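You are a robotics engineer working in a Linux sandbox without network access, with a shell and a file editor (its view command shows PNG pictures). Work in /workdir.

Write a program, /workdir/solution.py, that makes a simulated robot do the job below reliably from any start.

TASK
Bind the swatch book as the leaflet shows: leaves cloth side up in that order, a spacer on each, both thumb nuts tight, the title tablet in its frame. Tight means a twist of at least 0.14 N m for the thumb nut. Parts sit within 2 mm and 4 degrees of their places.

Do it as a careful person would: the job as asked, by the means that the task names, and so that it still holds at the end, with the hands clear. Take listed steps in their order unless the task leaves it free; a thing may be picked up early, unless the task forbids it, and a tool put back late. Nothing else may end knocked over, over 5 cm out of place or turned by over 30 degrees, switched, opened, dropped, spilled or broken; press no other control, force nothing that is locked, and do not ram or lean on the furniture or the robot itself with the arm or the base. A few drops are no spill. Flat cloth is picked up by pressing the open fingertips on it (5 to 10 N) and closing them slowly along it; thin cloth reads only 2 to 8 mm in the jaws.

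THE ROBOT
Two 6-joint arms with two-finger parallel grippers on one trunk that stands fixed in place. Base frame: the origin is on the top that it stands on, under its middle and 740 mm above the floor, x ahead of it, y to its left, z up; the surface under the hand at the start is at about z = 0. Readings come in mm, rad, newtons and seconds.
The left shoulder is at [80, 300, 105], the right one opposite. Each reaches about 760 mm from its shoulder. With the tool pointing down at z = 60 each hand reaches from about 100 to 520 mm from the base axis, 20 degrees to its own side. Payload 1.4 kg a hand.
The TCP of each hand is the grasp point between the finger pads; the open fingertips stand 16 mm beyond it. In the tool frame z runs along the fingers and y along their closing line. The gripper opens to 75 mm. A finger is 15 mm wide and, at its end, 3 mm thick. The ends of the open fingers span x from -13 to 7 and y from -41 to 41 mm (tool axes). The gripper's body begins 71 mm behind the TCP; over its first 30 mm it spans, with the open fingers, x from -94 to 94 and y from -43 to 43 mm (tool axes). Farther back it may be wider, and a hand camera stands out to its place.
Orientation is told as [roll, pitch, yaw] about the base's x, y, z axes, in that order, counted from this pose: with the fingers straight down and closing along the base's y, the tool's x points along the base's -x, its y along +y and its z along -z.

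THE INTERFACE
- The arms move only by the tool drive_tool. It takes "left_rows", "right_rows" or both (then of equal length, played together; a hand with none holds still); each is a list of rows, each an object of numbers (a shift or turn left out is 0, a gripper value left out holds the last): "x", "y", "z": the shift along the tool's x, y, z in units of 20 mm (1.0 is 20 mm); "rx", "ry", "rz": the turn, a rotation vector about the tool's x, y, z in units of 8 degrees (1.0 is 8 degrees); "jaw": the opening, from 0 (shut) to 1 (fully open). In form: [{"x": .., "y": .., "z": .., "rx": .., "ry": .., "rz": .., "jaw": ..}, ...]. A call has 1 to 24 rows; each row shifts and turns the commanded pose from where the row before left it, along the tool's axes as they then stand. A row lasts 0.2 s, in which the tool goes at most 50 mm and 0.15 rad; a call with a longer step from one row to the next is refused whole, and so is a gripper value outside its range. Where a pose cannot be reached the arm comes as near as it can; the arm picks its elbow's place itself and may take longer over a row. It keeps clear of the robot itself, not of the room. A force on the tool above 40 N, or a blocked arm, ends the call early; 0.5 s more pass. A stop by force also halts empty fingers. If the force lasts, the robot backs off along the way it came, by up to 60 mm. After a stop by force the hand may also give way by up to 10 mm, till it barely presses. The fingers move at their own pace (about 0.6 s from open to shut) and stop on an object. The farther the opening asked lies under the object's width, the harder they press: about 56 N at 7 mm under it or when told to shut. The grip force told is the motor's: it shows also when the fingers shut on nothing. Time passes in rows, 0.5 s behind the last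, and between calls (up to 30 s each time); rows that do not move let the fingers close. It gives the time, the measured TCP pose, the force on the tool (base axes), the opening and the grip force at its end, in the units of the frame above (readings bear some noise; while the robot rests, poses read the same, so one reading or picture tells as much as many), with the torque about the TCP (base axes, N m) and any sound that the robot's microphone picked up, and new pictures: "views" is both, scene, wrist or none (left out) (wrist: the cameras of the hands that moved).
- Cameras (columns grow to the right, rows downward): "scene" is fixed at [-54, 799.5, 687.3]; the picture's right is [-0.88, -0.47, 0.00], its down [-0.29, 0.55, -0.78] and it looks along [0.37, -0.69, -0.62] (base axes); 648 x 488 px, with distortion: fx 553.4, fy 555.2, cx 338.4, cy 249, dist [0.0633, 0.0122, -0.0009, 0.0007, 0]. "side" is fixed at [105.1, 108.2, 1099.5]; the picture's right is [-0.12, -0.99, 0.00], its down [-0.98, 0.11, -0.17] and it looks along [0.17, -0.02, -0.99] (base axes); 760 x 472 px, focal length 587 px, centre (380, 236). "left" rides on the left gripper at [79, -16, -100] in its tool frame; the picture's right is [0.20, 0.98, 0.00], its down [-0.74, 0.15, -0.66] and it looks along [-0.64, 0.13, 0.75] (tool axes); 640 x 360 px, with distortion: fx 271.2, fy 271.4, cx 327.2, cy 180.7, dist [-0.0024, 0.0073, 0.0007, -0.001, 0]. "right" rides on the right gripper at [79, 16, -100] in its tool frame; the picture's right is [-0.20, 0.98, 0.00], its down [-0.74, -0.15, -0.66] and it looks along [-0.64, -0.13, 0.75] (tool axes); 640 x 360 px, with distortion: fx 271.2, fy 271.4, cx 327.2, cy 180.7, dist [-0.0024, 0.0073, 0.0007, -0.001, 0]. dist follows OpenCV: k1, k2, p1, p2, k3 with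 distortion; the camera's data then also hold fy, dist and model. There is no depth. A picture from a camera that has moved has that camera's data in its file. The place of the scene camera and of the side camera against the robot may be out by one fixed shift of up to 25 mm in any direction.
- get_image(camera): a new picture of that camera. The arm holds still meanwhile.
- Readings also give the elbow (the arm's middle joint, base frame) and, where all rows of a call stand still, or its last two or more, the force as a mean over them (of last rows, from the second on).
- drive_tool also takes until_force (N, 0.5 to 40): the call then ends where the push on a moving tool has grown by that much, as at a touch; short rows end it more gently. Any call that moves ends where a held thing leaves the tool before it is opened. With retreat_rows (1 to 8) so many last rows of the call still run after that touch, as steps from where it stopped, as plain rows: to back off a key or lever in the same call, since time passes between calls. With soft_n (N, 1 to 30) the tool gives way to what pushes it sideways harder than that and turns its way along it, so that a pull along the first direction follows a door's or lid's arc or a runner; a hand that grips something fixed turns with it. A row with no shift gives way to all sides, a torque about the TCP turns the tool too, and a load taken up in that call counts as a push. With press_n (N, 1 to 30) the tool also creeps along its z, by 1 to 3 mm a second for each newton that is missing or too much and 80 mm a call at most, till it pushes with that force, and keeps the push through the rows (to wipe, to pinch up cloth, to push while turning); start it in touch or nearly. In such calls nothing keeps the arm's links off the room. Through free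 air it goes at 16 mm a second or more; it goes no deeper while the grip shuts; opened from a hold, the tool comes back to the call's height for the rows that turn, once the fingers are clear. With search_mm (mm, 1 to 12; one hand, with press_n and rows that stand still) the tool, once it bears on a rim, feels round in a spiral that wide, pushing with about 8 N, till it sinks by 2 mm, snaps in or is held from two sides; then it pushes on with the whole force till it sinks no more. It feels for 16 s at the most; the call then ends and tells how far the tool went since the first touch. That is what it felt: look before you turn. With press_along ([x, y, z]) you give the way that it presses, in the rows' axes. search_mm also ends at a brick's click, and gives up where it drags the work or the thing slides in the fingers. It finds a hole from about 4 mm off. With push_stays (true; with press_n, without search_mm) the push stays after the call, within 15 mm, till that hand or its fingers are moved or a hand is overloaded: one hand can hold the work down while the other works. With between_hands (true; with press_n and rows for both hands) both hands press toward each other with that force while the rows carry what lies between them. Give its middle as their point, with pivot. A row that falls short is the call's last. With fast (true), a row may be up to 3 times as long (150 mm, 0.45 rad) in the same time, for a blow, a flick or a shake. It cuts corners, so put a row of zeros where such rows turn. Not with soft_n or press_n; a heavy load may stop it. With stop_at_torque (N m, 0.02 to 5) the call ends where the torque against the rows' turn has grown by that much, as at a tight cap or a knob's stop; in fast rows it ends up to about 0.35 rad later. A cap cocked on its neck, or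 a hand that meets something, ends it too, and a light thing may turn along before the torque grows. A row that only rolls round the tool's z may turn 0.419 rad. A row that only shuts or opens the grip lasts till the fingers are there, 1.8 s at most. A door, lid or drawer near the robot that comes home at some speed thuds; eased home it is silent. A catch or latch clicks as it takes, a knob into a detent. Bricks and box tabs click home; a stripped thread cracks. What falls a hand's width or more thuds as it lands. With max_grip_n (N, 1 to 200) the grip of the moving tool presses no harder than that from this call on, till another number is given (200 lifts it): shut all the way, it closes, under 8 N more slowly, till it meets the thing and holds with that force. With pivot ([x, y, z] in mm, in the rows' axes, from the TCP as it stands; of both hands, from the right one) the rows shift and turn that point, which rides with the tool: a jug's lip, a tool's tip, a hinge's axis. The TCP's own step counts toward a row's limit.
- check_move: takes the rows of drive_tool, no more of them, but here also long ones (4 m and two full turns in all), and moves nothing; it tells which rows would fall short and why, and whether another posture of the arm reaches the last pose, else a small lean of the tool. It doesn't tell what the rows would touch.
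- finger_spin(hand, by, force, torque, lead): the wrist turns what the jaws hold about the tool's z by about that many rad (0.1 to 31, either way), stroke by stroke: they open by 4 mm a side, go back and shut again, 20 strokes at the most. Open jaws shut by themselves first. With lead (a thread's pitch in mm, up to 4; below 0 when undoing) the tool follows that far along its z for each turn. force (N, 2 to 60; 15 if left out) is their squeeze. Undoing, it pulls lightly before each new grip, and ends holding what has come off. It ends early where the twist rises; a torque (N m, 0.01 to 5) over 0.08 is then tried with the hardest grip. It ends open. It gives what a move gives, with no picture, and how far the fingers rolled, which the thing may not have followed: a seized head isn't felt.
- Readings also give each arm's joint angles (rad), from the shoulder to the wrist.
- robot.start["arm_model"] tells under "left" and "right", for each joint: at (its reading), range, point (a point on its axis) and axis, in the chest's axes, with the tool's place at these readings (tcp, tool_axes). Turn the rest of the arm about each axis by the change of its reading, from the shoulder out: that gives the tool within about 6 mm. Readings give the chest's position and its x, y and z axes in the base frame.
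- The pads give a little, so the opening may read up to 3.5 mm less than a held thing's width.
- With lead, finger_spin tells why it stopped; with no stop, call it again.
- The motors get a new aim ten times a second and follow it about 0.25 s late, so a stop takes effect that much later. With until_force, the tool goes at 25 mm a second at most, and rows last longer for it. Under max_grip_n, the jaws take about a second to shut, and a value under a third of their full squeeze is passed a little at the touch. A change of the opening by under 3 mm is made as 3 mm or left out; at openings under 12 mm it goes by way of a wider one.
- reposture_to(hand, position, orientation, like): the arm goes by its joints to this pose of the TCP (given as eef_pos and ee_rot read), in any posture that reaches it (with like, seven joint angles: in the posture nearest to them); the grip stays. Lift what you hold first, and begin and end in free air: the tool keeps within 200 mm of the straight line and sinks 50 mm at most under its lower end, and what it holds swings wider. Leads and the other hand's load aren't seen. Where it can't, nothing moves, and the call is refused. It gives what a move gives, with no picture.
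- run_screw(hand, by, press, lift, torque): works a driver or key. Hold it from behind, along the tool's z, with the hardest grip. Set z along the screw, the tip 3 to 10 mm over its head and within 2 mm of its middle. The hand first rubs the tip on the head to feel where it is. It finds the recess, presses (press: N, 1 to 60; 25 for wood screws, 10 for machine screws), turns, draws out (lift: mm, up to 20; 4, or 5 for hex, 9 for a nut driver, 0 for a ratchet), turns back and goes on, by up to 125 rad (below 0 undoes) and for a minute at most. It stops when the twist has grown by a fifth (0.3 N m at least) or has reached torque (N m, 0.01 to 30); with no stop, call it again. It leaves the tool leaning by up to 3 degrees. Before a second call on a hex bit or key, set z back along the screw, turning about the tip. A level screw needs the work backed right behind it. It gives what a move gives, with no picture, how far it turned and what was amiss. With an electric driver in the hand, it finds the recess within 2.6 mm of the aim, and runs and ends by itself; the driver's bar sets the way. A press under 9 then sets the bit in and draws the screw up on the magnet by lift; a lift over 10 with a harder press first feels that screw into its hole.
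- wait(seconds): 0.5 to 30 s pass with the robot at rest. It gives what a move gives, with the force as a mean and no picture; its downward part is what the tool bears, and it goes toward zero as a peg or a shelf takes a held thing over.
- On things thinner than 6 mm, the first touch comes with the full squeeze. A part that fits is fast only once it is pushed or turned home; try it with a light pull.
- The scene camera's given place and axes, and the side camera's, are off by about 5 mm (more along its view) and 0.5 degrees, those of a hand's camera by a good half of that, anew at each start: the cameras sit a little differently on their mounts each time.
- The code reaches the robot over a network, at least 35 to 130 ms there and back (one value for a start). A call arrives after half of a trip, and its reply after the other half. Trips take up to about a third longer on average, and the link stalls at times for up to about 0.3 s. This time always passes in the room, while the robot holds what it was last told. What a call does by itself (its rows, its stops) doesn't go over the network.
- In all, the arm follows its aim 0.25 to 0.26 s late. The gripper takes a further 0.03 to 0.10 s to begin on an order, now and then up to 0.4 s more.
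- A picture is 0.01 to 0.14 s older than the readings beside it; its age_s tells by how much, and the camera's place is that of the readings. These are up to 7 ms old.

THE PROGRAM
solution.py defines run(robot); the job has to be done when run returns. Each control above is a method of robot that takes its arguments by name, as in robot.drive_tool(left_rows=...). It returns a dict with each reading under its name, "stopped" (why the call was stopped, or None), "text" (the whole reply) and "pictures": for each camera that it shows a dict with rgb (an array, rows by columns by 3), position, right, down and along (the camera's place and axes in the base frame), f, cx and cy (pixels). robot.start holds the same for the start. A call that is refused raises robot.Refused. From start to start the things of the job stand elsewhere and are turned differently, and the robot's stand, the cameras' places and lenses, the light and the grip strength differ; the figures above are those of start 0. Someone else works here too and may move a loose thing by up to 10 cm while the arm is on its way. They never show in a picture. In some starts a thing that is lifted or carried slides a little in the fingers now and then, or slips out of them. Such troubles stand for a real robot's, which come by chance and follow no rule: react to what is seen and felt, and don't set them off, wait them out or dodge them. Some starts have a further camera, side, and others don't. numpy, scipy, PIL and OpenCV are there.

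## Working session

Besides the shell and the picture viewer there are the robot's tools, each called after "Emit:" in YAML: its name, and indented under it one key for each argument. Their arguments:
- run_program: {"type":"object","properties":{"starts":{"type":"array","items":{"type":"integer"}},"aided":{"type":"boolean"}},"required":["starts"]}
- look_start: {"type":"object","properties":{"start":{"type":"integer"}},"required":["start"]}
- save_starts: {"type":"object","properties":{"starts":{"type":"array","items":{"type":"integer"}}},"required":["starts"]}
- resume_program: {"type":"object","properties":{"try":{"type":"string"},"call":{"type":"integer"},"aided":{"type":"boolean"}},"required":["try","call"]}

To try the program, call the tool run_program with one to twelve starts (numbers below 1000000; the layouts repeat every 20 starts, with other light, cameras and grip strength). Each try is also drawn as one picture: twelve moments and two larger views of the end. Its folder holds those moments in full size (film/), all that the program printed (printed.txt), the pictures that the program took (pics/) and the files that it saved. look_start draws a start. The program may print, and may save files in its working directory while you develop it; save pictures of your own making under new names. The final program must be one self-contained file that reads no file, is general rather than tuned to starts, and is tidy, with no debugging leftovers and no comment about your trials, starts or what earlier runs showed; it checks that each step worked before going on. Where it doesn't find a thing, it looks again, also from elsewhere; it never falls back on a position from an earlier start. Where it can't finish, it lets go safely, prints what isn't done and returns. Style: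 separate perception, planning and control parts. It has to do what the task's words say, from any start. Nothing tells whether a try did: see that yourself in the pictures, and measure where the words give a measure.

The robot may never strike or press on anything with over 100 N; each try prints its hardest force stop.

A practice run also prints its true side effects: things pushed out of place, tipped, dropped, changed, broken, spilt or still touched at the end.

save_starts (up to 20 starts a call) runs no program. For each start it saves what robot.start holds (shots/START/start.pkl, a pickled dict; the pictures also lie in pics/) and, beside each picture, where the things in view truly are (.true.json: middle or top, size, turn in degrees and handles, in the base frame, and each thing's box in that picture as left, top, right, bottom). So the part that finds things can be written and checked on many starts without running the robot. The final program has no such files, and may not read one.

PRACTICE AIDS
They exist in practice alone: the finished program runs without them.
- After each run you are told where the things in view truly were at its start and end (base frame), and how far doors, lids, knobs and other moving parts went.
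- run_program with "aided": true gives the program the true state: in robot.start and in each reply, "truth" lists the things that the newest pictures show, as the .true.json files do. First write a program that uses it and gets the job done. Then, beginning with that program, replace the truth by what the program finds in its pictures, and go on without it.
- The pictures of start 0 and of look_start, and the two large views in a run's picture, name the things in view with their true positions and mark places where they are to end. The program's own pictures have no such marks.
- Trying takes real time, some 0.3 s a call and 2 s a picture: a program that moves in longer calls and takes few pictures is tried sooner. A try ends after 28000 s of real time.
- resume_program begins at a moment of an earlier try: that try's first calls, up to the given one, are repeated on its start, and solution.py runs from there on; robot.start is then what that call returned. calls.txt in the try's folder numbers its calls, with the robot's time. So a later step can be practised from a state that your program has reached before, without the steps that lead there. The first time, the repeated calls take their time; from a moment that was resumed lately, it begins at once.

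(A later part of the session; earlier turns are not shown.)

```bash
cd /workdir && cat src/2_edges.py src/3_scene.py
```

```text
# ======================================================================================================
# Perception: fitting bodies and the camera to the edges in a picture
# ======================================================================================================

# Relative changes of R, G and B as brightness and two hues; shadows hardly change the hues.
OPPONENT = np.array([[1 / 3, 1 / 3, 1 / 3], [0.9, 0.0, -0.9], [-0.5, 1.0, -0.5]])
LIGHTINGS = ((0.4, 1.0), (0.9, 1.0), (0.7, 0.45))  # how bright upright faces, and a held body, may be
FARTHEST = 600.0  # edges beyond this distance are not used
GAMMA = 1.7  # edges blur evenly in RGB values raised to this power


class Picture:
    """A hand camera's picture. Its pose has x to the right, y down and z along the view."""

    def __init__(self, data, place):
        self.rgb = data["rgb"].astype(np.float32)
        self.focal = np.array([data["f"], data.get("fy", data["f"])])
        self.centre = np.array([data["cx"], data["cy"]])
        self.distortion = np.array(data.get("dist", np.zeros(5)), float)
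        self.pose = place
        self.covered = np.zeros(self.rgb.shape[:2], np.uint8)

    @property
    def eye(self):
        return self.pose[:3, 3]

    def project(self, points):
        """Pixels of points; those behind the camera or far aside land outside the picture."""
        local = (points - self.eye) @ self.pose[:3, :3]
        depth = np.maximum(local[..., 2], 1e-3)
        x, y = np.clip(local[..., 0] / depth, -2, 2), np.clip(local[..., 1] / depth, -2, 2)
        k1, k2, p1, p2, k3 = self.distortion
        r2 = x * x + y * y
        gain = 1 + r2 * (k1 + r2 * (k2 + r2 * k3))
        bent = [x * gain + 2 * p1 * x * y + p2 * (r2 + 2 * x * x), y * gain + p1 * (r2 + 2 * y * y) + 2 * p2 * x * y]
        return np.stack(bent, axis=-1) * self.focal + self.centre

    def cover(self, body, margin):
        """Marks the pixels that a body, the hand, takes up."""
        self.covered[:] = 0
        for solid in body.shape:
            outline = cv2.convexHull(self.project(carry(body.pose, solid.corners)).round().astype(np.int32))
            cv2.fillConvexPoly(self.covered, outline, 1)
        self.covered = cv2.dilate(self.covered, np.ones((2 * margin + 1,) * 2, np.uint8))

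    def shows(self, pixels, border=3):
        size = np.array(self.covered.shape[::-1])
        inside = np.all((pixels >= border) & (pixels <= size - 1 - border), axis=-1)
        nearest = np.clip(pixels, 0, size - 1).astype(int)
        return inside & (self.covered[nearest[..., 1], nearest[..., 0]] == 0)

    def colours(self, pixels):
        """Colours at a two-dimensional array of pixels."""
        pixels = pixels.astype(np.float32)
        return cv2.remap(self.rgb, pixels[..., 0], pixels[..., 1], cv2.INTER_LINEAR, borderMode=cv2.BORDER_REPLICATE)


def cast_rays(bodies, eye, targets):
    """What the rays through the targets meet: the share of the way to it, its colour, if it is upright and held."""
    rays = targets - eye
    way = np.full(len(rays), np.inf)
    colour = np.tile(np.array(COLOURS["table"], float), (len(rays), 1))
    upright, held = np.zeros((2, len(rays)), bool)
    for body in bodies:
        local_eye, local_rays = carry(inverse(body.pose), eye), rays @ body.pose[:3, :3]
        for solid in body.shape:
            normals = solid.planes[:, :3]
            speed = local_rays @ normals.T
            crossing = -(normals @ local_eye + solid.planes[:, 3]) / np.where(speed == 0, 1e-12, speed)
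            entries = np.where(speed < 0, crossing, -np.inf)
            entry, leave = entries.max(axis=1), np.where(speed >= 0, crossing, np.inf).min(axis=1)
            hit = (entry > 0) & (entry < leave) & (entry < way)
            way[hit], colour[hit], held[hit] = entry[hit], COLOURS[solid.colour], body.held
            upright[hit] = (normals @ body.pose[2, :3])[entries[hit].argmax(axis=1)] < 0.5
    return way, colour, upright, held


def edge_points(picture, body, spacing):
    """Points on a body's edges, about spacing pixels apart, and the edges' directions there."""
    eye = carry(inverse(body.pose), picture.eye)
    segments = carry(body.pose, np.vstack([solid.edges(eye) for solid in body.shape if solid.sharp]))
    spans = segments[:, 1] - segments[:, 0]
    sizes = length(spans)
    counts = np.where(sizes < 4, 1, sizes - 2).astype(int) * (sizes > 0.7)
    index = np.repeat(np.arange(len(segments)), counts)
    along = np.arange(len(index)) - np.repeat(np.cumsum(counts) - counts / 2 - 0.5, counts)
    directions = unit(spans)[index]
    points = segments.mean(axis=1)[index] + along[:, None] * directions
    pixels = picture.project(points)
    steps = np.minimum(length(np.diff(pixels, axis=0, prepend=pixels[:1])), spacing)
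    keep = np.diff(np.cumsum(steps) // spacing, prepend=-1) > 0
    keep &= picture.shows(pixels) & (length(points - picture.eye) < FARTHEST)
    return points[keep], directions[keep]


def visible_edges(picture, bodies, scene, spacing):
    """For points on the edges that should show: where they are, whose they are, their colour steps under each
    lighting, their pixels, the normals there, and how many pixels a shift moves them along these."""
    found = [edge_points(picture, body, spacing * min(1.0, body.size / 60)) for body in bodies]
    owner = np.concatenate([np.full(len(points), k) for k, (points, _) in enumerate(found)])
    points, directions = (np.vstack(column) for column in zip(*found))
    distance = length(points - picture.eye)
    aside = unit(np.cross(points - picture.eye, directions)) * (0.8 * distance / picture.focal[0])[:, None]
    met = cast_rays(scene, picture.eye, np.vstack([points, points + aside, points - aside]))
    way, colour, upright, held = (value.reshape(3, len(points), *value.shape[1:]) for value in met)
    steps = []
    for side_light, hand_light in LIGHTINGS:
        _, ahead, behind = colour * (np.where(upright, side_light, 1.0) * np.where(held, hand_light, 1.0))[..., None]
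        steps.append((ahead - behind) / ((ahead + behind) / 2 + 8) @ OPPONENT.T)
    steps = np.stack(steps, axis=1)
    mirrored = np.all(colour[1:] == COLOURS["brass"], axis=(0, 2))  # brass on brass shows only reflections
    keep = ((1 - way[0]) * distance < 0.15) & (length(steps).max(axis=1) > 0.12) & ~mirrored
    points = points[keep]
    pixels = picture.project(points)
    slopes = np.stack([picture.project(points + 0.01 * axis) - pixels for axis in np.eye(3)], axis=1) / 0.01
    normals = unit(np.einsum("nij,ni->nj", slopes, directions[keep]))[:, ::-1] * (-1, 1)
    normals *= np.sign(np.einsum("nij,ni,nj->n", slopes, aside[keep], normals))[:, None]
    return points, owner[keep], steps[keep], pixels, normals, np.einsum("nij,nj->ni", slopes, normals)


class Outline:
    """The edges of some bodies as they should show in some pictures."""

    def __init__(self, pictures, bodies, scene, spacing=5):
        views = [visible_edges(picture, bodies, scene, spacing) for picture in pictures]
        self.views = [(picture, *view[3:5]) for picture, view in zip(pictures, views) if len(view[0])]
        self.points, self.owner, self.steps, self.pixels, _, self.gains = map(np.concatenate, zip(*views))
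        self.sure = length(self.steps).min(axis=1) > 0.15

    def motion(self, origin):
        """How far each point moves across its edge, in pixels, for a twist about origin."""
        return np.hstack([self.gains, np.cross(self.points - origin, self.gains)])

    def evidence(self, reach, step):
        """Offsets across the edges, and how much of the expected colour step is seen at each."""
        offsets = np.arange(-reach - 3, reach + 3 + step / 2, step)
        profiles, shown = [], []
        for picture, pixels, normals in self.views:
            line = pixels[:, None] + offsets[:, None] * normals[:, None]
            tangents = normals[:, None, ::-1] * (1, -1)
            profiles.append(np.mean([picture.colours(line + k * tangents) for k in (-2, -1, 0, 1, 2)], axis=0))
            shown.append(picture.shows(line, border=1))
        profile = (np.concatenate(profiles) + 8) ** GAMMA
        slope = gaussian_filter1d(profile, 0.7 / step, axis=1, order=1) / step / GAMMA
        seen = slope / gaussian_filter1d(profile, 3 / step, axis=1) @ OPPONENT.T / 0.36
        sizes = np.maximum(length(self.steps), 0.25)
        share = (np.einsum("nsc,nhc->nsh", seen, unit(self.steps)) / np.minimum(sizes, 0.8)[:, None]).max(axis=2)
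        keep = np.abs(offsets) <= reach + 1e-6
        return offsets[keep], (share * np.concatenate(shown))[:, keep]

    def matches(self, reach):
        """The offset of the nearest good edge at each point, and whether there is one."""
        offsets, share = self.evidence(reach, 0.5)
        peaks = (share[:, 1:-1] >= share[:, :-2]) & (share[:, 1:-1] > share[:, 2:])
        merit = peaks * np.minimum(share[:, 1:-1], 1) * np.exp(-0.5 * (offsets[1:-1] / (0.6 * reach)) ** 2)
        best, rows = merit.argmax(axis=1) + 1, np.arange(len(share))
        before, peak, after = share[rows, best - 1], share[rows, best], share[rows, best + 1]
        offset = offsets[best] + 0.25 * (before - after) / np.minimum(before - 2 * peak + after, -1e-6)
        found = (peak > 0.25) & peaks[rows, best - 1]
        return np.where(found, offset, 0.0), found


def search_twist(outline, motion, covariance, rng):
    """The twist that lays the outline on the most edges, by drawing ever closer samples from the prior."""
    width = np.percentile(np.sqrt(np.einsum("ni,ij,nj->n", motion, covariance, motion)), 75)
    reach = int(np.clip(3 * width + 2, 4, 45))
    _, share = outline.evidence(reach, 1.0)
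    share = np.pad(np.clip(2 * share - 0.2, 0, 1), ((0, 0), (1, 1)))
    rows, information = np.arange(len(share)), np.linalg.inv(covariance)
    mean, scatter = np.zeros(6), covariance * 1.5
    for blur in np.geomspace(max(width / 3, 0.8), 0.6, int(5 + min(width, 7))):
        smooth = gaussian_filter1d(share, blur, axis=1, mode="constant") * np.sqrt(blur)
        twists = mean + rng.standard_normal((1500, 6)) @ np.linalg.cholesky(scatter + 1e-5 * covariance).T
        columns = np.clip((twists @ motion.T + reach + 1.5).astype(int), 0, share.shape[1] - 1)
        score = smooth[rows, columns].sum(axis=1) - 0.4 * np.einsum("ki,ij,kj->k", twists, information, twists)
        best = twists[np.argsort(-score)[:40]]
        mean, scatter = best.mean(axis=0), np.cov(best.T) * 1.6
    return mean


class Fit:
    """Moves the bodies with slack, and the camera of the first picture, till the edges agree with the pictures."""

    def __init__(self, pictures, covariance, bodies, scene=None):
        self.pictures, self.picture, self.bodies, self.scene = pictures, pictures[0], bodies, scene or bodies
        self.rng = np.random.default_rng(0)
        self.camera_prior = self.picture.pose, covariance
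        self.priors = {body: (self.own_pose(body), spread(body.pose, *body.slack)) for body in bodies if body.slack}
        self.covariance = covariance
        self.support, self.count = {}, {}

    def own_pose(self, body):
        """A held body's prior rides with the camera."""
        return inverse(self.picture.pose) @ body.pose if body.held else body.pose

    def prior_pose(self, body):
        return self.picture.pose @ self.priors[body][0] if body.held else self.priors[body][0]

    def move_camera(self, twist):
        before = self.picture.pose
        self.picture.pose = nudged(before, twist)
        for body in self.scene:
            if body.held:
                body.pose = self.picture.pose @ inverse(before) @ body.pose

    def search_camera(self, landmarks, scale=1.0):
        outline = Outline(self.pictures, landmarks, self.scene, spacing=8)
        if len(outline.points) >= 15:
            motion = -outline.motion(self.picture.eye)
            self.move_camera(search_twist(outline, motion, self.camera_prior[1] * scale ** 2, self.rng))

    def search_body(self, body, scale=1.0):
        outline = Outline(self.pictures, [body], self.scene)
        if len(outline.points) >= 8:
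            motion = outline.motion(body.position)
            body.pose = nudged(body.pose, search_twist(outline, motion, self.priors[body][1] * scale ** 2, self.rng))

    def refine(self, reaches=(3.0, 2.0, 2.0)):
        """Robust Gauss-Newton steps on all poses together. Notes the share of each body's edges that was seen."""
        free = list(self.priors)
        held = np.array([body.held for body in self.bodies])
        prior = np.zeros((6 + 6 * len(free),) * 2)
        for k, covariance in enumerate([self.camera_prior[1]] + [self.priors[body][1] for body in free]):
            prior[6 * k:6 * k + 6, 6 * k:6 * k + 6] = np.linalg.inv(covariance)
        self.support, self.count = dict.fromkeys(self.bodies, 0.0), dict.fromkeys(self.bodies, 0)
        for reach in reaches:
            outline = Outline(self.pictures, self.bodies, self.scene)
            if len(outline.points) == 0:
                return
            offset, found = outline.matches(reach)
            owned = {body: outline.owner == k for k, body in enumerate(self.bodies)}
            motion = np.hstack([-outline.motion(self.picture.eye) * ~held[outline.owner, None]]
                               + [outline.motion(body.position) * owned[body][:, None] for body in free])
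            pull = prior @ np.concatenate([twist_between(self.picture.pose, self.camera_prior[0])]
                                          + [twist_between(body.pose, self.prior_pose(body)) for body in free])
            step = np.zeros(len(prior))
            for scale in (1.5, 0.8, 0.5, 0.5):
                weight = found / (1 + ((offset - motion @ step) / scale) ** 2) / 0.8 ** 2
                information = motion.T @ (motion * weight[:, None]) + prior
                step = np.linalg.solve(information, motion.T @ (weight * offset) + pull)
            self.move_camera(step[:6])
            for k, body in enumerate(free, start=1):
                body.pose = nudged(body.pose, step[6 * k:6 * k + 6])
            agrees = found & (np.abs(offset - motion @ step) < 1.0)
            for body, mine in owned.items():
                self.count[body] = np.sum(mine & outline.sure)
                self.support[body] = np.sum(mine & outline.sure & agrees) / max(self.count[body], 1)
            self.covariance = np.linalg.inv(information)[:6, :6]


# ======================================================================================================
# Perception: the scene
# ======================================================================================================

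SEEN = 0.5  # the share of a body's edges that has to show
NEAR = ((3.0, 3.0, 0.05), (0.05, 0.05, 2.5))
GRIPPED = ((0.6, 0.4, 0.6), (0.6, 0.5, 0.5))
SLID = ((0.3, 0.3, 3.0), (0.5, 0.5, 0.01))
SLIPPED = ((4.0, 1.0, 3.0), (3.0, 7.0, 2.0))


@functools.lru_cache(maxsize=None)
def hand_model(opening):
    return Body("hand", hand_shape(opening), np.eye(4))


class Scene:
    """What is known of the things on the table. The binding board anchors it."""

    def __init__(self):
        self.board = self.back_cover = None
        self.parts, self.fixtures = [], []

    def anchor(self, book):
        self.board = Body("board", board_shape(), book)
        self.back_cover = Body("back cover", back_cover_shape(), shifted(book, UP * BOARD_TOP),
                               ((0.3, 0.3, 0.05), (0.05, 0.05, 0.15)))

    @property
    def bodies(self):
        return [self.board, self.back_cover] + self.parts

    def over_board(self, points, inset=0.0):
        x, y, _ = np.moveaxis(carry(inverse(self.board.pose), points), -1, 0)
        return (np.minimum(x - BOARD_X[0], BOARD_X[1] - x) > inset) & (np.minimum(y - BOARD_Y[0], BOARD_Y[1] - y) > inset)

    def floor(self, point):
        return BOARD_TOP * self.over_board(point)

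    def look(self, arm):
        """Takes a picture, fixes the camera's place from it and measures what the arm holds."""
        data = arm.snapshot()
        camera, covariance = arm.calibration.expect(arm.joints, arm.mount)
        picture, tool = Picture(data, camera), camera @ inverse(arm.mount)
        picture.cover(hand_model(round(arm.opening)).at(tool), 3)
        if arm.load:
            arm.load.pose = tool @ arm.grip
            self.measure_load(picture, arm.load)
        poses = {body: body.pose for body in self.bodies if not body.held}
        fit = Fit([picture], covariance, list(poses), self.bodies)
        fit.search_camera(list(poses))
        if np.trace(covariance[3:, 3:]) > DEG ** 2:
            fit.search_camera(list(poses), 0.3)
        fit.refine()
        for body, place in poses.items():
            body.pose = place
        arm.calibration.learn(arm.joints, arm.mount, picture.pose, fit.covariance)
        if arm.load:
            arm.grip = arm.mount @ inverse(picture.pose) @ arm.load.pose
        picture.fit = fit
        return picture

    def try_pose(self, pictures, body, place, slack):
        """Fits one body from a guess; gives the share of its edges that then show, and its pose."""
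        trial = body.at(place)
        trial.slack = slack
        fit = Fit(pictures, np.eye(6) * 1e-10, [trial], [other for other in self.bodies if other is not body] + [trial])
        fit.search_body(trial)
        fit.refine()
        return fit.support[trial] * min(1.0, fit.count[trial] / 25), trial.pose

    def measure_load(self, picture, load):
        if load.kind == "nut":  # its distance from the camera hardly shows, so it is only watched for sliding
            load.support, place = self.try_pose([picture], load, load.pose, SLID)
            load.slide = length(place[:3, 3] - load.position)
            return
        firm, slipped = (self.try_pose([picture], load, load.pose, slack) for slack in (GRIPPED, SLIPPED))
        load.support, place = slipped if slipped[0] > firm[0] + 0.1 else firm
        if load.support > SEEN:
            load.pose = place

    def measure(self, picture, body, slack=NEAR):
        """Updates a body's pose if it shows near it."""
        body.support, place = self.try_pose([picture], body, body.pose, slack)
        if body.support > SEEN:
            body.pose = place
        return body.support > SEEN
```

```bash
cd /workdir && cat src/4_kinematics.py src/5_planner.py
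```

```text
# ======================================================================================================
# Planning: where an arm can go, and where it truly is
# ======================================================================================================

JOINTS = [0, 1, 3, 4, 5, 6]  # of the seven readings, those of real joints


class Chain:
    """An arm's kinematics as the robot tells them."""

    def __init__(self, model, chest):
        self.home, self.limits = np.array(model["at"])[JOINTS], np.array(model["range"])[JOINTS]
        self.axes, self.points = unit(np.array(model["axis"])[JOINTS]), np.array(model["point"])[JOINTS] + chest
        self.tool = pose(Rotation.from_matrix(np.array(model["tool_axes"]).T).as_matrix(), np.add(model["tcp"], chest))

    def forward(self, joints):
        """The tool's pose and its twist per radian of each joint."""
        rotation, shift = np.eye(3), np.zeros(3)
        axes, points = np.zeros((2, 6, 3))
        for k, (axis, point, angle) in enumerate(zip(self.axes, self.points, joints - self.home)):
            axes[k], points[k] = rotation @ axis, rotation @ point + shift
            rotation = rotation @ turn(axis * angle)
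            shift = points[k] - rotation @ point
        tool = pose(rotation, shift) @ self.tool
        return tool, np.vstack([np.cross(axes, tool[:3, 3] - points).T, axes.T])

    def solve(self, target, seed=None):
        """Joint angles for a pose, regardless of their limits, or None."""
        if seed is None:
            reach = target[:3, 3] - self.points[0]
            bearing, yaw = np.arctan2(reach[1], reach[0]), np.arctan2(-target[0, 1], target[1, 1])
            seed = self.home + np.array([bearing, 0, 0, 0, 0, wrapped(yaw - bearing)]) * self.axes[:, 2]
        joints, weights = np.array(seed, float), np.array([1, 1, 1, 200, 200, 200])
        for _ in range(25):
            tool, jacobian = self.forward(joints)
            error, jacobian = twist_between(tool, target) * weights, jacobian * weights[:, None]
            if length(error) < 0.01:
                return np.r_[joints[:5], wrapped(joints[5])]
            step = np.linalg.solve(jacobian.T @ jacobian + 25 * np.eye(6), jacobian.T @ error)
            joints += step * min(1, 0.5 / np.abs(step).max())
        return None

    def margin(self, joints):
        """How far the joints are from their limits."""
        return min((joints - self.limits[:, 0]).min(), (self.limits[:, 1] - joints).min())


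class Calibration:
    """A Kalman filter for how the tool's true pose differs from what the motors read.

    Its state holds offsets of the joints, a shift of the arm's foot, a twist of the tool, and a last twist
    that holds only near the pose of the latest picture.
    """

    LOCAL = np.array([0.7, 0.7, 0.7, 0.25 * DEG, 0.25 * DEG, 0.25 * DEG])
    PICTURE = np.array([0.15, 0.15, 0.15, 0.05 * DEG, 0.05 * DEG, 0.05 * DEG])

    def __init__(self, chain):
        self.chain, self.state, self.last_fix = chain, np.zeros(21), chain.tool
        joints = np.array([1.5, 1.0, 1.0, 2.5, 2.5, 2.5]) * DEG
        self.covariance = np.diag(np.r_[joints, [8, 8, 8], [0.7] * 3, [0.25 * DEG] * 3, self.LOCAL] ** 2)

    def nearness(self, tool):
        twist = twist_between(self.last_fix, tool)
        return np.exp(-(length(twist[:3]) + 150 * length(twist[3:])) / 200)

    def lasting(self, joints, state):
        bent = shifted(self.chain.forward(joints + state[:6])[0], state[6:9])
        return bent @ pose(turn(state[12:15]), state[9:12])

    def tool(self, joints):
        tool = self.lasting(joints, self.state)
        return nudged(tool, self.state[15:] * self.nearness(tool))

    def joints_for(self, target, seed=None):
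        state = self.state
        bent = nudged(target, -state[15:] * self.nearness(target)) @ inverse(pose(turn(state[12:15]), state[9:12]))
        joints = self.chain.solve(shifted(bent, -state[6:9]), seed)
        return None if joints is None else joints - state[:6]

    def camera(self, joints, mount, state):
        """The camera's pose for a state, and its slopes."""
        poses = [nudged(self.lasting(joints, other), other[15:]) @ mount
                 for other in np.vstack([state, state + 1e-4 * np.eye(21)])]
        return poses[0], np.array([twist_between(poses[0], other) for other in poses[1:]]).T / 1e-4

    def expect(self, joints, mount):
        """Moves the filter to the pose of a new picture; gives the camera's pose and covariance."""
        tool = self.lasting(joints, self.state)
        kept = np.r_[np.ones(15), np.full(6, self.nearness(tool))]
        self.state, self.last_fix = self.state * kept, tool
        self.covariance = self.covariance * np.outer(kept, kept) + np.diag((1 - kept ** 2) * np.r_[np.zeros(15), self.LOCAL] ** 2)
        camera, slopes = self.camera(joints, mount, self.state)
        return camera, slopes @ self.covariance @ slopes.T + np.diag(self.PICTURE ** 2)

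    def learn(self, joints, mount, seen, covariance):
        """Takes in the camera's pose and covariance after a fit that began with what expect gave."""
        state = self.state
        for _ in range(3):
            camera, slopes = self.camera(joints, mount, state)
            expected = slopes @ self.covariance @ slopes.T + np.diag(self.PICTURE ** 2)
            gain = self.covariance @ slopes.T @ np.linalg.inv(expected)
            state = self.state + gain @ (twist_between(camera, seen) + slopes @ (state - self.state))
        self.state, self.covariance = state, self.covariance - gain @ (expected - covariance) @ gain.T


# ======================================================================================================
# Planning: grips, and free spots where a part is put down to be gripped anew
# ======================================================================================================

TRAVEL_HEIGHT = 70.0  # fingertips and load pass over the posts at this height
JAW_ROOM = 13.0  # how much wider than a part the jaws open


def tool_at_tips(point, yaw, lean):
    """The tool's pose with the lowest bit of the fingertips at a point."""
    tool = tool_pose((0, 0, 0), yaw, lean)
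    lowest = min(carry(tool, (x, 0, FINGERTIP))[2] for x in (6.9, FINGER_SECTIONS[0][1]))
    corner = carry(tool, (np.clip(15 * lean, -4, 5), 0, FINGERTIP))
    return shifted(tool, np.subtract(point, (*corner[:2], lowest)))


@functools.lru_cache(maxsize=None)
def hand_hull(opening):
    return Body("hand", hand_shape(opening) + [box((-94, 100), 43, (-125, -71), "finger")], np.eye(4))


def gap(body, others):
    """A lower bound of a body's distance from others, up to 30 mm."""
    points, least = body.points(), 30.0
    low, high = points.min(axis=0) - least, points.max(axis=0) + least
    for other in others:
        theirs = other.points()
        if np.all(theirs.max(axis=0) > low) and np.all(theirs.min(axis=0) < high):
            least = min(least, other.distance(points).min(), body.distance(theirs).min())
    return least


class Planner:
    """Grips are poses of a part in the tool's frame."""

    def __init__(self, scene, arms):
        self.scene, self.arms = scene, arms
        self.ignored = []

    def obstacles(self, part):
        return [body for body in self.scene.bodies + self.scene.fixtures if body is not part and body not in self.ignored]

    def grips(self, part, place, last):
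        """Ways to take a part that lies at a place, the best first; last ones are fit for mounting it."""
        room = place[2, 3] - self.scene.floor(carry(place, part.middle))
        if part.kind == "nut":
            stations, height = [0], 4.5
            yaws, leans = range(0, 360, 30), [0] if last else [0, 20, 32]
        elif part.kind == "tablet":
            stations, height = [0, -10], 1.8 if room > 2 else 0.5
            yaws, leans = [0] if last else [0, 180], [0, 15, 25, 32]
        else:
            height = -3.0 if room > 5 else 0.0
            if part.kind == "spacer":
                stations, yaws = [0], [0, 180]
            else:
                stations, yaws = ([5, -12, 22], [0]) if last else ([60, 30, 90, 5, 120], [0, 180])
            leans = [0, 12, 22] if last else [0, 20, -20, 30, -30]
        return [inverse(tool_at_tips((station, 0, height), yaw * DEG, lean * DEG))
                for lean in leans for station in stations for yaw in yaws]

    def can_hold(self, arm, part, place, grip, clearance=2.5):
        """Whether the arm gets down to a part at a place with this grip, the open hand touching nothing."""
        tool = place @ inverse(grip)
        if not (arm.reaches(tool) and arm.reaches(shifted(tool, UP * max(TRAVEL_HEIGHT + 3 - place[2, 3], 25)), 0.02)):
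            return False
        hand = hand_hull(part.width + JAW_ROOM).at(shifted(tool, UP * (clearance + 0.3)))
        return gap(hand, self.obstacles(part)) > clearance

    def spots(self, part, room):
        """Level places on the board with room around the part, those between the arms first."""
        book, feet = self.scene.board.pose, np.array([arm.chain.points[0] for arm in self.arms])
        grid = carry(book, list(itertools.product(np.arange(BOARD_X[0], BOARD_X[1], 12.0),
                                                  np.arange(BOARD_Y[0] + 20, BOARD_Y[1] - 20, 6.0), [BOARD_TOP])))
        reach = length(grid[:, None] - feet)
        grid = grid[np.argsort(reach.max(axis=1))][:np.sum(reach[:, 0] < 520)]
        free = ClearanceMap(self.obstacles(part), BOARD_TOP + 1)
        outline = np.unique(part.skeleton * (1, 1, 0), axis=0)
        turns = [flat(yaw=heading(book) + yaw * DEG) for yaw in sorted(range(-180, 180, 10), key=abs)]
        for position in grid[free.at(grid) > part.width / 2 + room]:
            for turned in turns:
                place = shifted(turned, position - carry(turned, part.middle * (1, 1, 0)))
                if free.at(carry(place, outline)).min() > room:
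                    yield place

    def tips_on_board(self, part, place, grip):
        tips = [(0, side * (part.width + JAW_ROOM) / 2, FINGERTIP) for side in (1, -1)]
        return self.scene.over_board(carry(place @ inverse(grip), tips), inset=3).all()

    def next_carry(self, part, goal):
        """The arm and grip for the next carry, and where to put the part down: None if it can go to its goal."""
        mounter = self.arms[0]

        def fit_for_goal(place):
            return [grip for grip in self.grips(part, place, last=True) if self.goal_for(part, goal, grip) is not None]

        for grip in fit_for_goal(part.pose):
            if self.can_hold(mounter, part, part.pose, grip):
                return mounter, grip, None
        takes = [(arm, grip) for grip in self.grips(part, part.pose, last=False) for arm in self.arms
                 if self.can_hold(arm, part, part.pose, grip)]
        last_grips = fit_for_goal(flat(*self.scene.board.position[:2], BOARD_TOP))
        for room in (14, 7) if takes else ():
            for spot in self.spots(part, room):
                if any(self.tips_on_board(part, spot, grip) and self.can_hold(mounter, part, spot, grip, 5)
                       for grip in last_grips):
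                    for arm, grip in takes:
                        if self.can_hold(arm, part, self.release_place(part, spot, grip), grip, 3):
                            return arm, grip, spot
        return None

    def release_place(self, part, spot, grip):
        """Where a part is let go over a spot, so that the fingertips stay above what it will lie on."""
        tips = carry(spot @ inverse(grip), [(x, 0, FINGERTIP) for x in (6.9, FINGER_SECTIONS[0][1])])
        return shifted(spot, UP * max(0.0, spot[2, 3] - tips[:, 2].min()))

    def goal_for(self, part, goal, grip):
        """The goal, turned as far as the part's symmetry lets it, for the mounting arm with this grip; or None."""
        if part.kind == "nut":
            reach = goal[:3, 3] - self.arms[0].chain.points[0]
            goal = flat(*goal[:3, 3], np.arctan2(reach[1], reach[0]) - heading(inverse(grip) @ pose(FINGERS_DOWN)))
        if part.kind == "spacer" and grip[0, 0] > 0:
            goal = goal @ flat(yaw=np.pi)
        place = self.release_place(part, goal, grip)
        tool = place @ inverse(grip)
        reached = self.arms[0].reaches(tool) and self.arms[0].reaches(shifted(tool, UP * (TRAVEL_HEIGHT + 3 - place[2, 3])), 0.02)
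        return goal if reached else None


class ClearanceMap:
    """The horizontal distance from all that stands higher than a level."""

    CELL = 2.0
    CORNER = np.array([-100.0, -800.0])

    def __init__(self, bodies, level):
        free = np.ones((800, 450), np.uint8)
        for body in bodies:
            for solid in body.shape:
                corners = carry(body.pose, solid.corners)
                if corners[:, 2].max() > level:
                    cells = ((corners[:, :2] - self.CORNER) / self.CELL).round().astype(np.int32)
                    cv2.fillConvexPoly(free, cv2.convexHull(cells), 0)
        self.distance = cv2.distanceTransform(free, cv2.DIST_L2, 5) * self.CELL

    def at(self, points):
        cells = ((points[..., :2] - self.CORNER) / self.CELL).round().astype(int)
        cells = np.clip(cells, 0, np.array(self.distance.shape[::-1]) - 1)
        return self.distance[cells[..., 1], cells[..., 0]]
```

```bash
cd /workdir && cat src/6_arm.py src/7_handling.py
```

```text
# ======================================================================================================
# Control: one arm
# ======================================================================================================

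STILL = {"x": 0.0}


def camera_pose(data):
    axes = np.stack([data["right"], data["down"], data["along"]], axis=1)
    return pose(Rotation.from_matrix(axes).as_matrix(), data["position"])


def row_between(start, end):
    step = inverse(start) @ end
    values = np.r_[step[:3, 3] / 20, turn_vector(step[:3, :3]) / (8 * DEG)]
    return dict(zip(("x", "y", "z", "rx", "ry", "rz"), values.tolist()))


def rows_along(poses, pace):
    """Rows through these poses, each at most pace mm long."""
    rows = []
    for start, end in zip(poses, poses[1:]):
        twist = twist_between(start, end)
        count = int(max(length(twist[:3]) / pace, length(twist[3:]) / min(0.13, pace / 100))) + 1
        steps = [nudged(start, twist * k / count) for k in range(count + 1)]
        rows += [row_between(a, b) for a, b in zip(steps, steps[1:])]
    return rows


class Arm:
    """An arm with its gripper and camera. Its poses are true ones, as far as the calibration knows."""

    def __init__(self, robot, side):
        self.robot, self.side = robot, side
        self.chain = Chain(robot.start["arm_model"][side], np.array(robot.start["chest position"]))
        self.calibration = Calibration(self.chain)
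        self.load, self.grip = None, None  # the held body and its pose in the tool's frame
        self.bite = 0.0  # the opening at which the jaws took it
        self.note(robot.start)
        self.mount = self.told_mount = inverse(self.read_pose) @ camera_pose(robot.start["pictures"][side])

    def note(self, reply):
        """Takes in the readings of a reply."""
        reading = {key[len(self.side) + 1:]: value for key, value in reply.items() if key.startswith(self.side)}
        self.reply = reply
        self.opening, self.joints = reading["gripper_width"], np.array(reading["joint angles"])[JOINTS]
        self.note_pose(pose(Rotation.from_euler("xyz", reading["ee_rot"]).as_matrix() @ FINGERS_DOWN, reading["eef_pos"]))

    def note_pose(self, read_pose):
        joints = self.chain.solve(read_pose, self.joints)
        self.read_pose, self.joints = read_pose, self.joints if joints is None else joints
        if self.load:
            self.load.pose = self.pose @ self.grip

    @property
    def pose(self):
        return self.calibration.tool(self.joints)

    def reaches(self, target, margin=0.06):
        joints = self.calibration.joints_for(target)
        return joints is not None and self.chain.margin(joints) > margin

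    def joints_for(self, target):
        joints = self.calibration.joints_for(target)
        if joints is None or self.chain.margin(joints) < -0.01:
            raise Trouble(f"the {self.side} arm does not reach {target[:3, 3].round()}")
        return joints

    def drive(self, rows, **options):
        """Plays rows; tells whether they ran to their end."""
        for first in range(0, len(rows), 24):
            self.note(self.robot.drive_tool(**{self.side + "_rows": rows[first:first + 24]}, **options))
            if self.load and self.opening < self.bite - 6:
                raise Lost(self.forget_load(), "slipped out of the fingers")
            if self.reply["stopped"]:
                return False
        return True

    def move(self, target, pace=25.0, **options):
        """Goes straight to a pose."""
        goal = self.chain.forward(self.joints_for(target))[0]
        return self.drive(rows_along([self.read_pose, goal], pace) + [STILL], **options)

    def lifted(self, tool, height):
        """A pose, raised till fingertips and load are above a height."""
        points = [(x, y, FINGERTIP) for x in (-13, 7) for y in (-41, 41)]
        points = np.vstack([points, carry(self.grip, self.load.skeleton)]) if self.load else points
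        return shifted(tool, UP * max(0.0, height - carry(tool, points)[:, 2].min()))

    def swing(self, target, height):
        """Goes to a pose by turning all joints evenly, above a height."""
        goal = self.joints_for(target)
        count = int(np.abs(goal - self.joints).max() / 0.07) + 1
        path = [self.read_pose]
        for joints in np.linspace(self.joints, goal, count + 1)[1:]:
            tool = self.calibration.tool(joints)
            path.append(shifted(self.chain.forward(joints)[0], (self.lifted(tool, height) - tool)[:3, 3]))
        return self.drive(rows_along(path, 45.0))

    def settle(self, target, tolerance=1.0, tries=4):
        """Moves to a pose and corrects what the soft joints leave over."""
        for _ in range(tries):
            error = twist_between(self.pose, target)
            if max(length(error[:2]), abs(error[2]) / 2, length(error[3:]) / DEG) < tolerance:
                break
            self.move(target)

    def ease_down(self, place, steps=14):
        """Lowers the load to a place with a light push, steering it sideways and circling where it catches."""
        lead = 0.0  # how far the command has got ahead of the arm, which makes the push
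        for _ in range(steps):
            height = self.load.position[2]
            if height < place[2, 3] + 0.5:
                return True
            drop = np.clip(7.0 - lead, 0.0, 2.5)
            goal = shifted(place, UP * (height - drop - place[2, 3])) @ inverse(self.grip)
            goal = self.chain.forward(self.joints_for(goal))[0]
            circle = [shifted(goal, point) for point in ring(0, 0, 0, 1.6, 8)] if lead > 4.5 else []
            self.drive(rows_along([self.read_pose, goal, *circle, goal], 2.5))
            lead += drop - (height - self.load.position[2])
        return False

    def set_jaws(self, opening, force=200):
        self.drive([{"jaw": float(np.clip(opening / FULL_OPENING, 0, 1))}], max_grip_n=force)

    def roll(self, angle, pace=0.4, **options):
        """Turns the wrist alone, clockwise as seen from behind the fingers."""
        count = int(abs(angle) / pace) + 1
        return self.drive([{"rz": float(angle / count / (8 * DEG))}] * count, **options)

    def hold(self, part):
        self.load, self.grip, self.bite = part, inverse(self.pose) @ part.pose, self.opening
        self.grip = shifted(self.grip, (0, -carry(self.grip, part.middle)[1], 0))  # the jaws centre it
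        part.held = True

    def forget_load(self):
        part, self.load = self.load, None
        part.held = False
        return part

    def snapshot(self):
        data = self.robot.get_image(camera=self.side)["pictures"][self.side]
        self.note_pose(camera_pose(data) @ inverse(self.told_mount))
        return data

    def calibrate_mount(self):
        """Finds how the camera sits from the fingers that it sees."""
        covariance = np.diag(np.r_[[3.5] * 3, [0.3 * DEG] * 3] ** 2)
        for opening in (30, FULL_OPENING):
            self.set_jaws(opening)
            picture = Picture(self.snapshot(), self.mount)
            picture.covered[int(picture.centre[1] + 0.33 * picture.focal[1]):] = 1
            hand = Body("hand", hand_shape(self.opening), np.eye(4))
            fit = Fit([picture], covariance, [hand])
            fit.search_camera([hand])
            fit.refine()
            self.mount, covariance = picture.pose, fit.covariance + 0.01 * covariance


# ======================================================================================================
# Control: handling the parts
# ======================================================================================================

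GRIP_FORCE = 35
PLAY = ((0.7, 0.7, 0.3), (0.1, 0.1, 0.4))
ON_POSTS = ((0.5, 0.5, 1.5), (1.0, 1.0, 0.7))
IN_FRAME = ((1.5, 1.5, 1.5), (4.0, 2.0, 2.0))


class Handling:
    """Steps that move parts. Each checks its outcome and raises Trouble where that is wrong."""

    def __init__(self, scene, planner, arms):
        self.scene, self.planner, self.arms = scene, planner, arms

    def rise(self, arm):
        target = arm.lifted(arm.pose, TRAVEL_HEIGHT)
        if target[2, 3] > arm.pose[2, 3] + 3:
            arm.move(target)

    def park(self, arm):
        foot = arm.chain.points[0]
        rest = tool_pose((foot[0] + 200, foot[1] + np.sign(foot[1]) * 60, 150), np.sign(foot[1]) * 0.3)
        if length(arm.pose[:3, 3] - rest[:3, 3]) > 40:
            self.rise(arm)
            arm.swing(rest, TRAVEL_HEIGHT)

    def travel(self, arm, target):
        """Goes over all that stands on the board to above a pose, the other arm out of the way."""
        for other in self.arms:
            if other is not arm:
                self.park(other)
        self.rise(arm)
        if not arm.swing(arm.lifted(target, TRAVEL_HEIGHT), TRAVEL_HEIGHT):
            raise Trouble(f"the {arm.side} arm was stopped on its way")

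    def confirm(self, arm, part, slack=NEAR):
        if not self.scene.measure(self.scene.look(arm), part, slack):
            raise Lost(part, "is not where it was")

    def check_load(self, arm):
        picture = self.scene.look(arm)
        if arm.load.support <= SEEN:
            raise Trouble(f"the {arm.load.name} does not show as it should in the fingers")
        return picture

    def aim(self, arm, base, offset):
        """Brings the load down to just over a place on a base, and sees exactly where both are."""
        def over(height):
            return shifted(base.pose @ offset, UP * height) @ inverse(arm.grip)

        self.travel(arm, over(0))
        self.scene.measure(self.check_load(arm), base, PLAY)
        arm.move(over(8))
        arm.settle(over(4.5), 0.8, 3)
        self.scene.measure(self.check_load(arm), base, PLAY)
        arm.settle(over(4), 0.8, 3)
        return base.pose @ offset

    def pick(self, arm, part, grip):
        def over(height):
            return shifted(part.pose @ inverse(grip), UP * height)

        self.travel(arm, over(40))
        arm.set_jaws(part.width + JAW_ROOM)
        arm.move(over(40))
        self.confirm(arm, part)
        arm.settle(over(14), 1.5)
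        self.confirm(arm, part)
        arm.settle(over(14), 1.5)
        arm.move(over(0), 8)
        arm.settle(over(0), 0.6, 2)
        arm.set_jaws(0, GRIP_FORCE)
        if not part.width - 4 < arm.opening < part.width + 2:
            raise Trouble(f"the jaws did not close on the {part.name}")
        arm.hold(part)
        arm.move(shifted(arm.pose, UP * 20), 10)
        self.check_load(arm)

    def let_go(self, arm, place):
        """Opens the jaws over the place where the load comes to lie, and withdraws."""
        part = arm.forget_load()
        part.pose = place
        arm.set_jaws(part.width + JAW_ROOM)
        arm.move(shifted(arm.pose, UP * 40), 15)
        return part

    def put_down(self, arm, spot):
        def over(height):
            return shifted(self.planner.release_place(arm.load, spot, arm.grip), UP * height) @ inverse(arm.grip)

        self.travel(arm, over(20))
        arm.move(over(20))
        self.check_load(arm)
        arm.move(over(5), 10)
        arm.settle(over(0.5), 1.0, 2)
        self.confirm(arm, self.let_go(arm, spot))

    def thread(self, arm, goal):
        """Slips the held part over the posts, down to its goal."""
        part = arm.load
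        tips = shifted(goal, UP * (self.scene.back_cover.position[2] + POST_TOP - goal[2, 3]))
        for _ in range(3):
            self.aim(arm, tips)
            arm.ease_down(shifted(tips, UP * -4.5))
            self.check_load(arm)
            if carry(part.pose, [(x, 0, 0) for x in POSTS])[:, 2].max() < tips[2, 3] - 3:
                break
        else:
            raise Trouble(f"the {part.name} did not go on the posts")
        bottom = self.planner.release_place(part, goal, arm.grip)
        arm.move(shifted(bottom, UP * 0.5) @ inverse(arm.grip), 8)
        self.let_go(arm, goal)
        self.confirm(arm, part, ON_POSTS)
        if abs(part.position[2] - goal[2, 3]) > 1.5:
            raise Trouble(f"the {part.name} hangs on the posts")
        part.pose = flat(*part.position[:2], goal[2, 3], heading(part.pose))

    def screw(self, arm, goal):
        """Sets the held nut on its post and turns it tight."""
        tips = shifted(goal, UP * (self.scene.back_cover.position[2] + POST_TOP - goal[2, 3]))
        self.aim(arm, tips)
        arm.ease_down(shifted(tips, UP * -3), 7)
        self.check_load(arm)
        nut = arm.forget_load()
        for _ in range(3):
            arm.spin(20, 0.2, 1.25)
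            self.scene.measure(self.scene.look(arm), nut, ((0.5, 0.5, 3), (1, 1, 0.01)))
        arm.set_jaws(nut.width + JAW_ROOM)
        arm.move(shifted(arm.pose, UP * 30), 15)
        self.scene.measure(self.scene.look(arm), nut, ((0.5, 0.5, 3), (1, 1, 0.01)))

    def seat(self, arm, goal):
        """Sets the held tablet into its frame."""
        self.aim(arm, shifted(goal, UP * 3))
        arm.ease_down(shifted(goal, UP * 0.5), 9)
        self.check_load(arm)
        self.confirm(arm, self.let_go(arm, goal), IN_FRAME)
```

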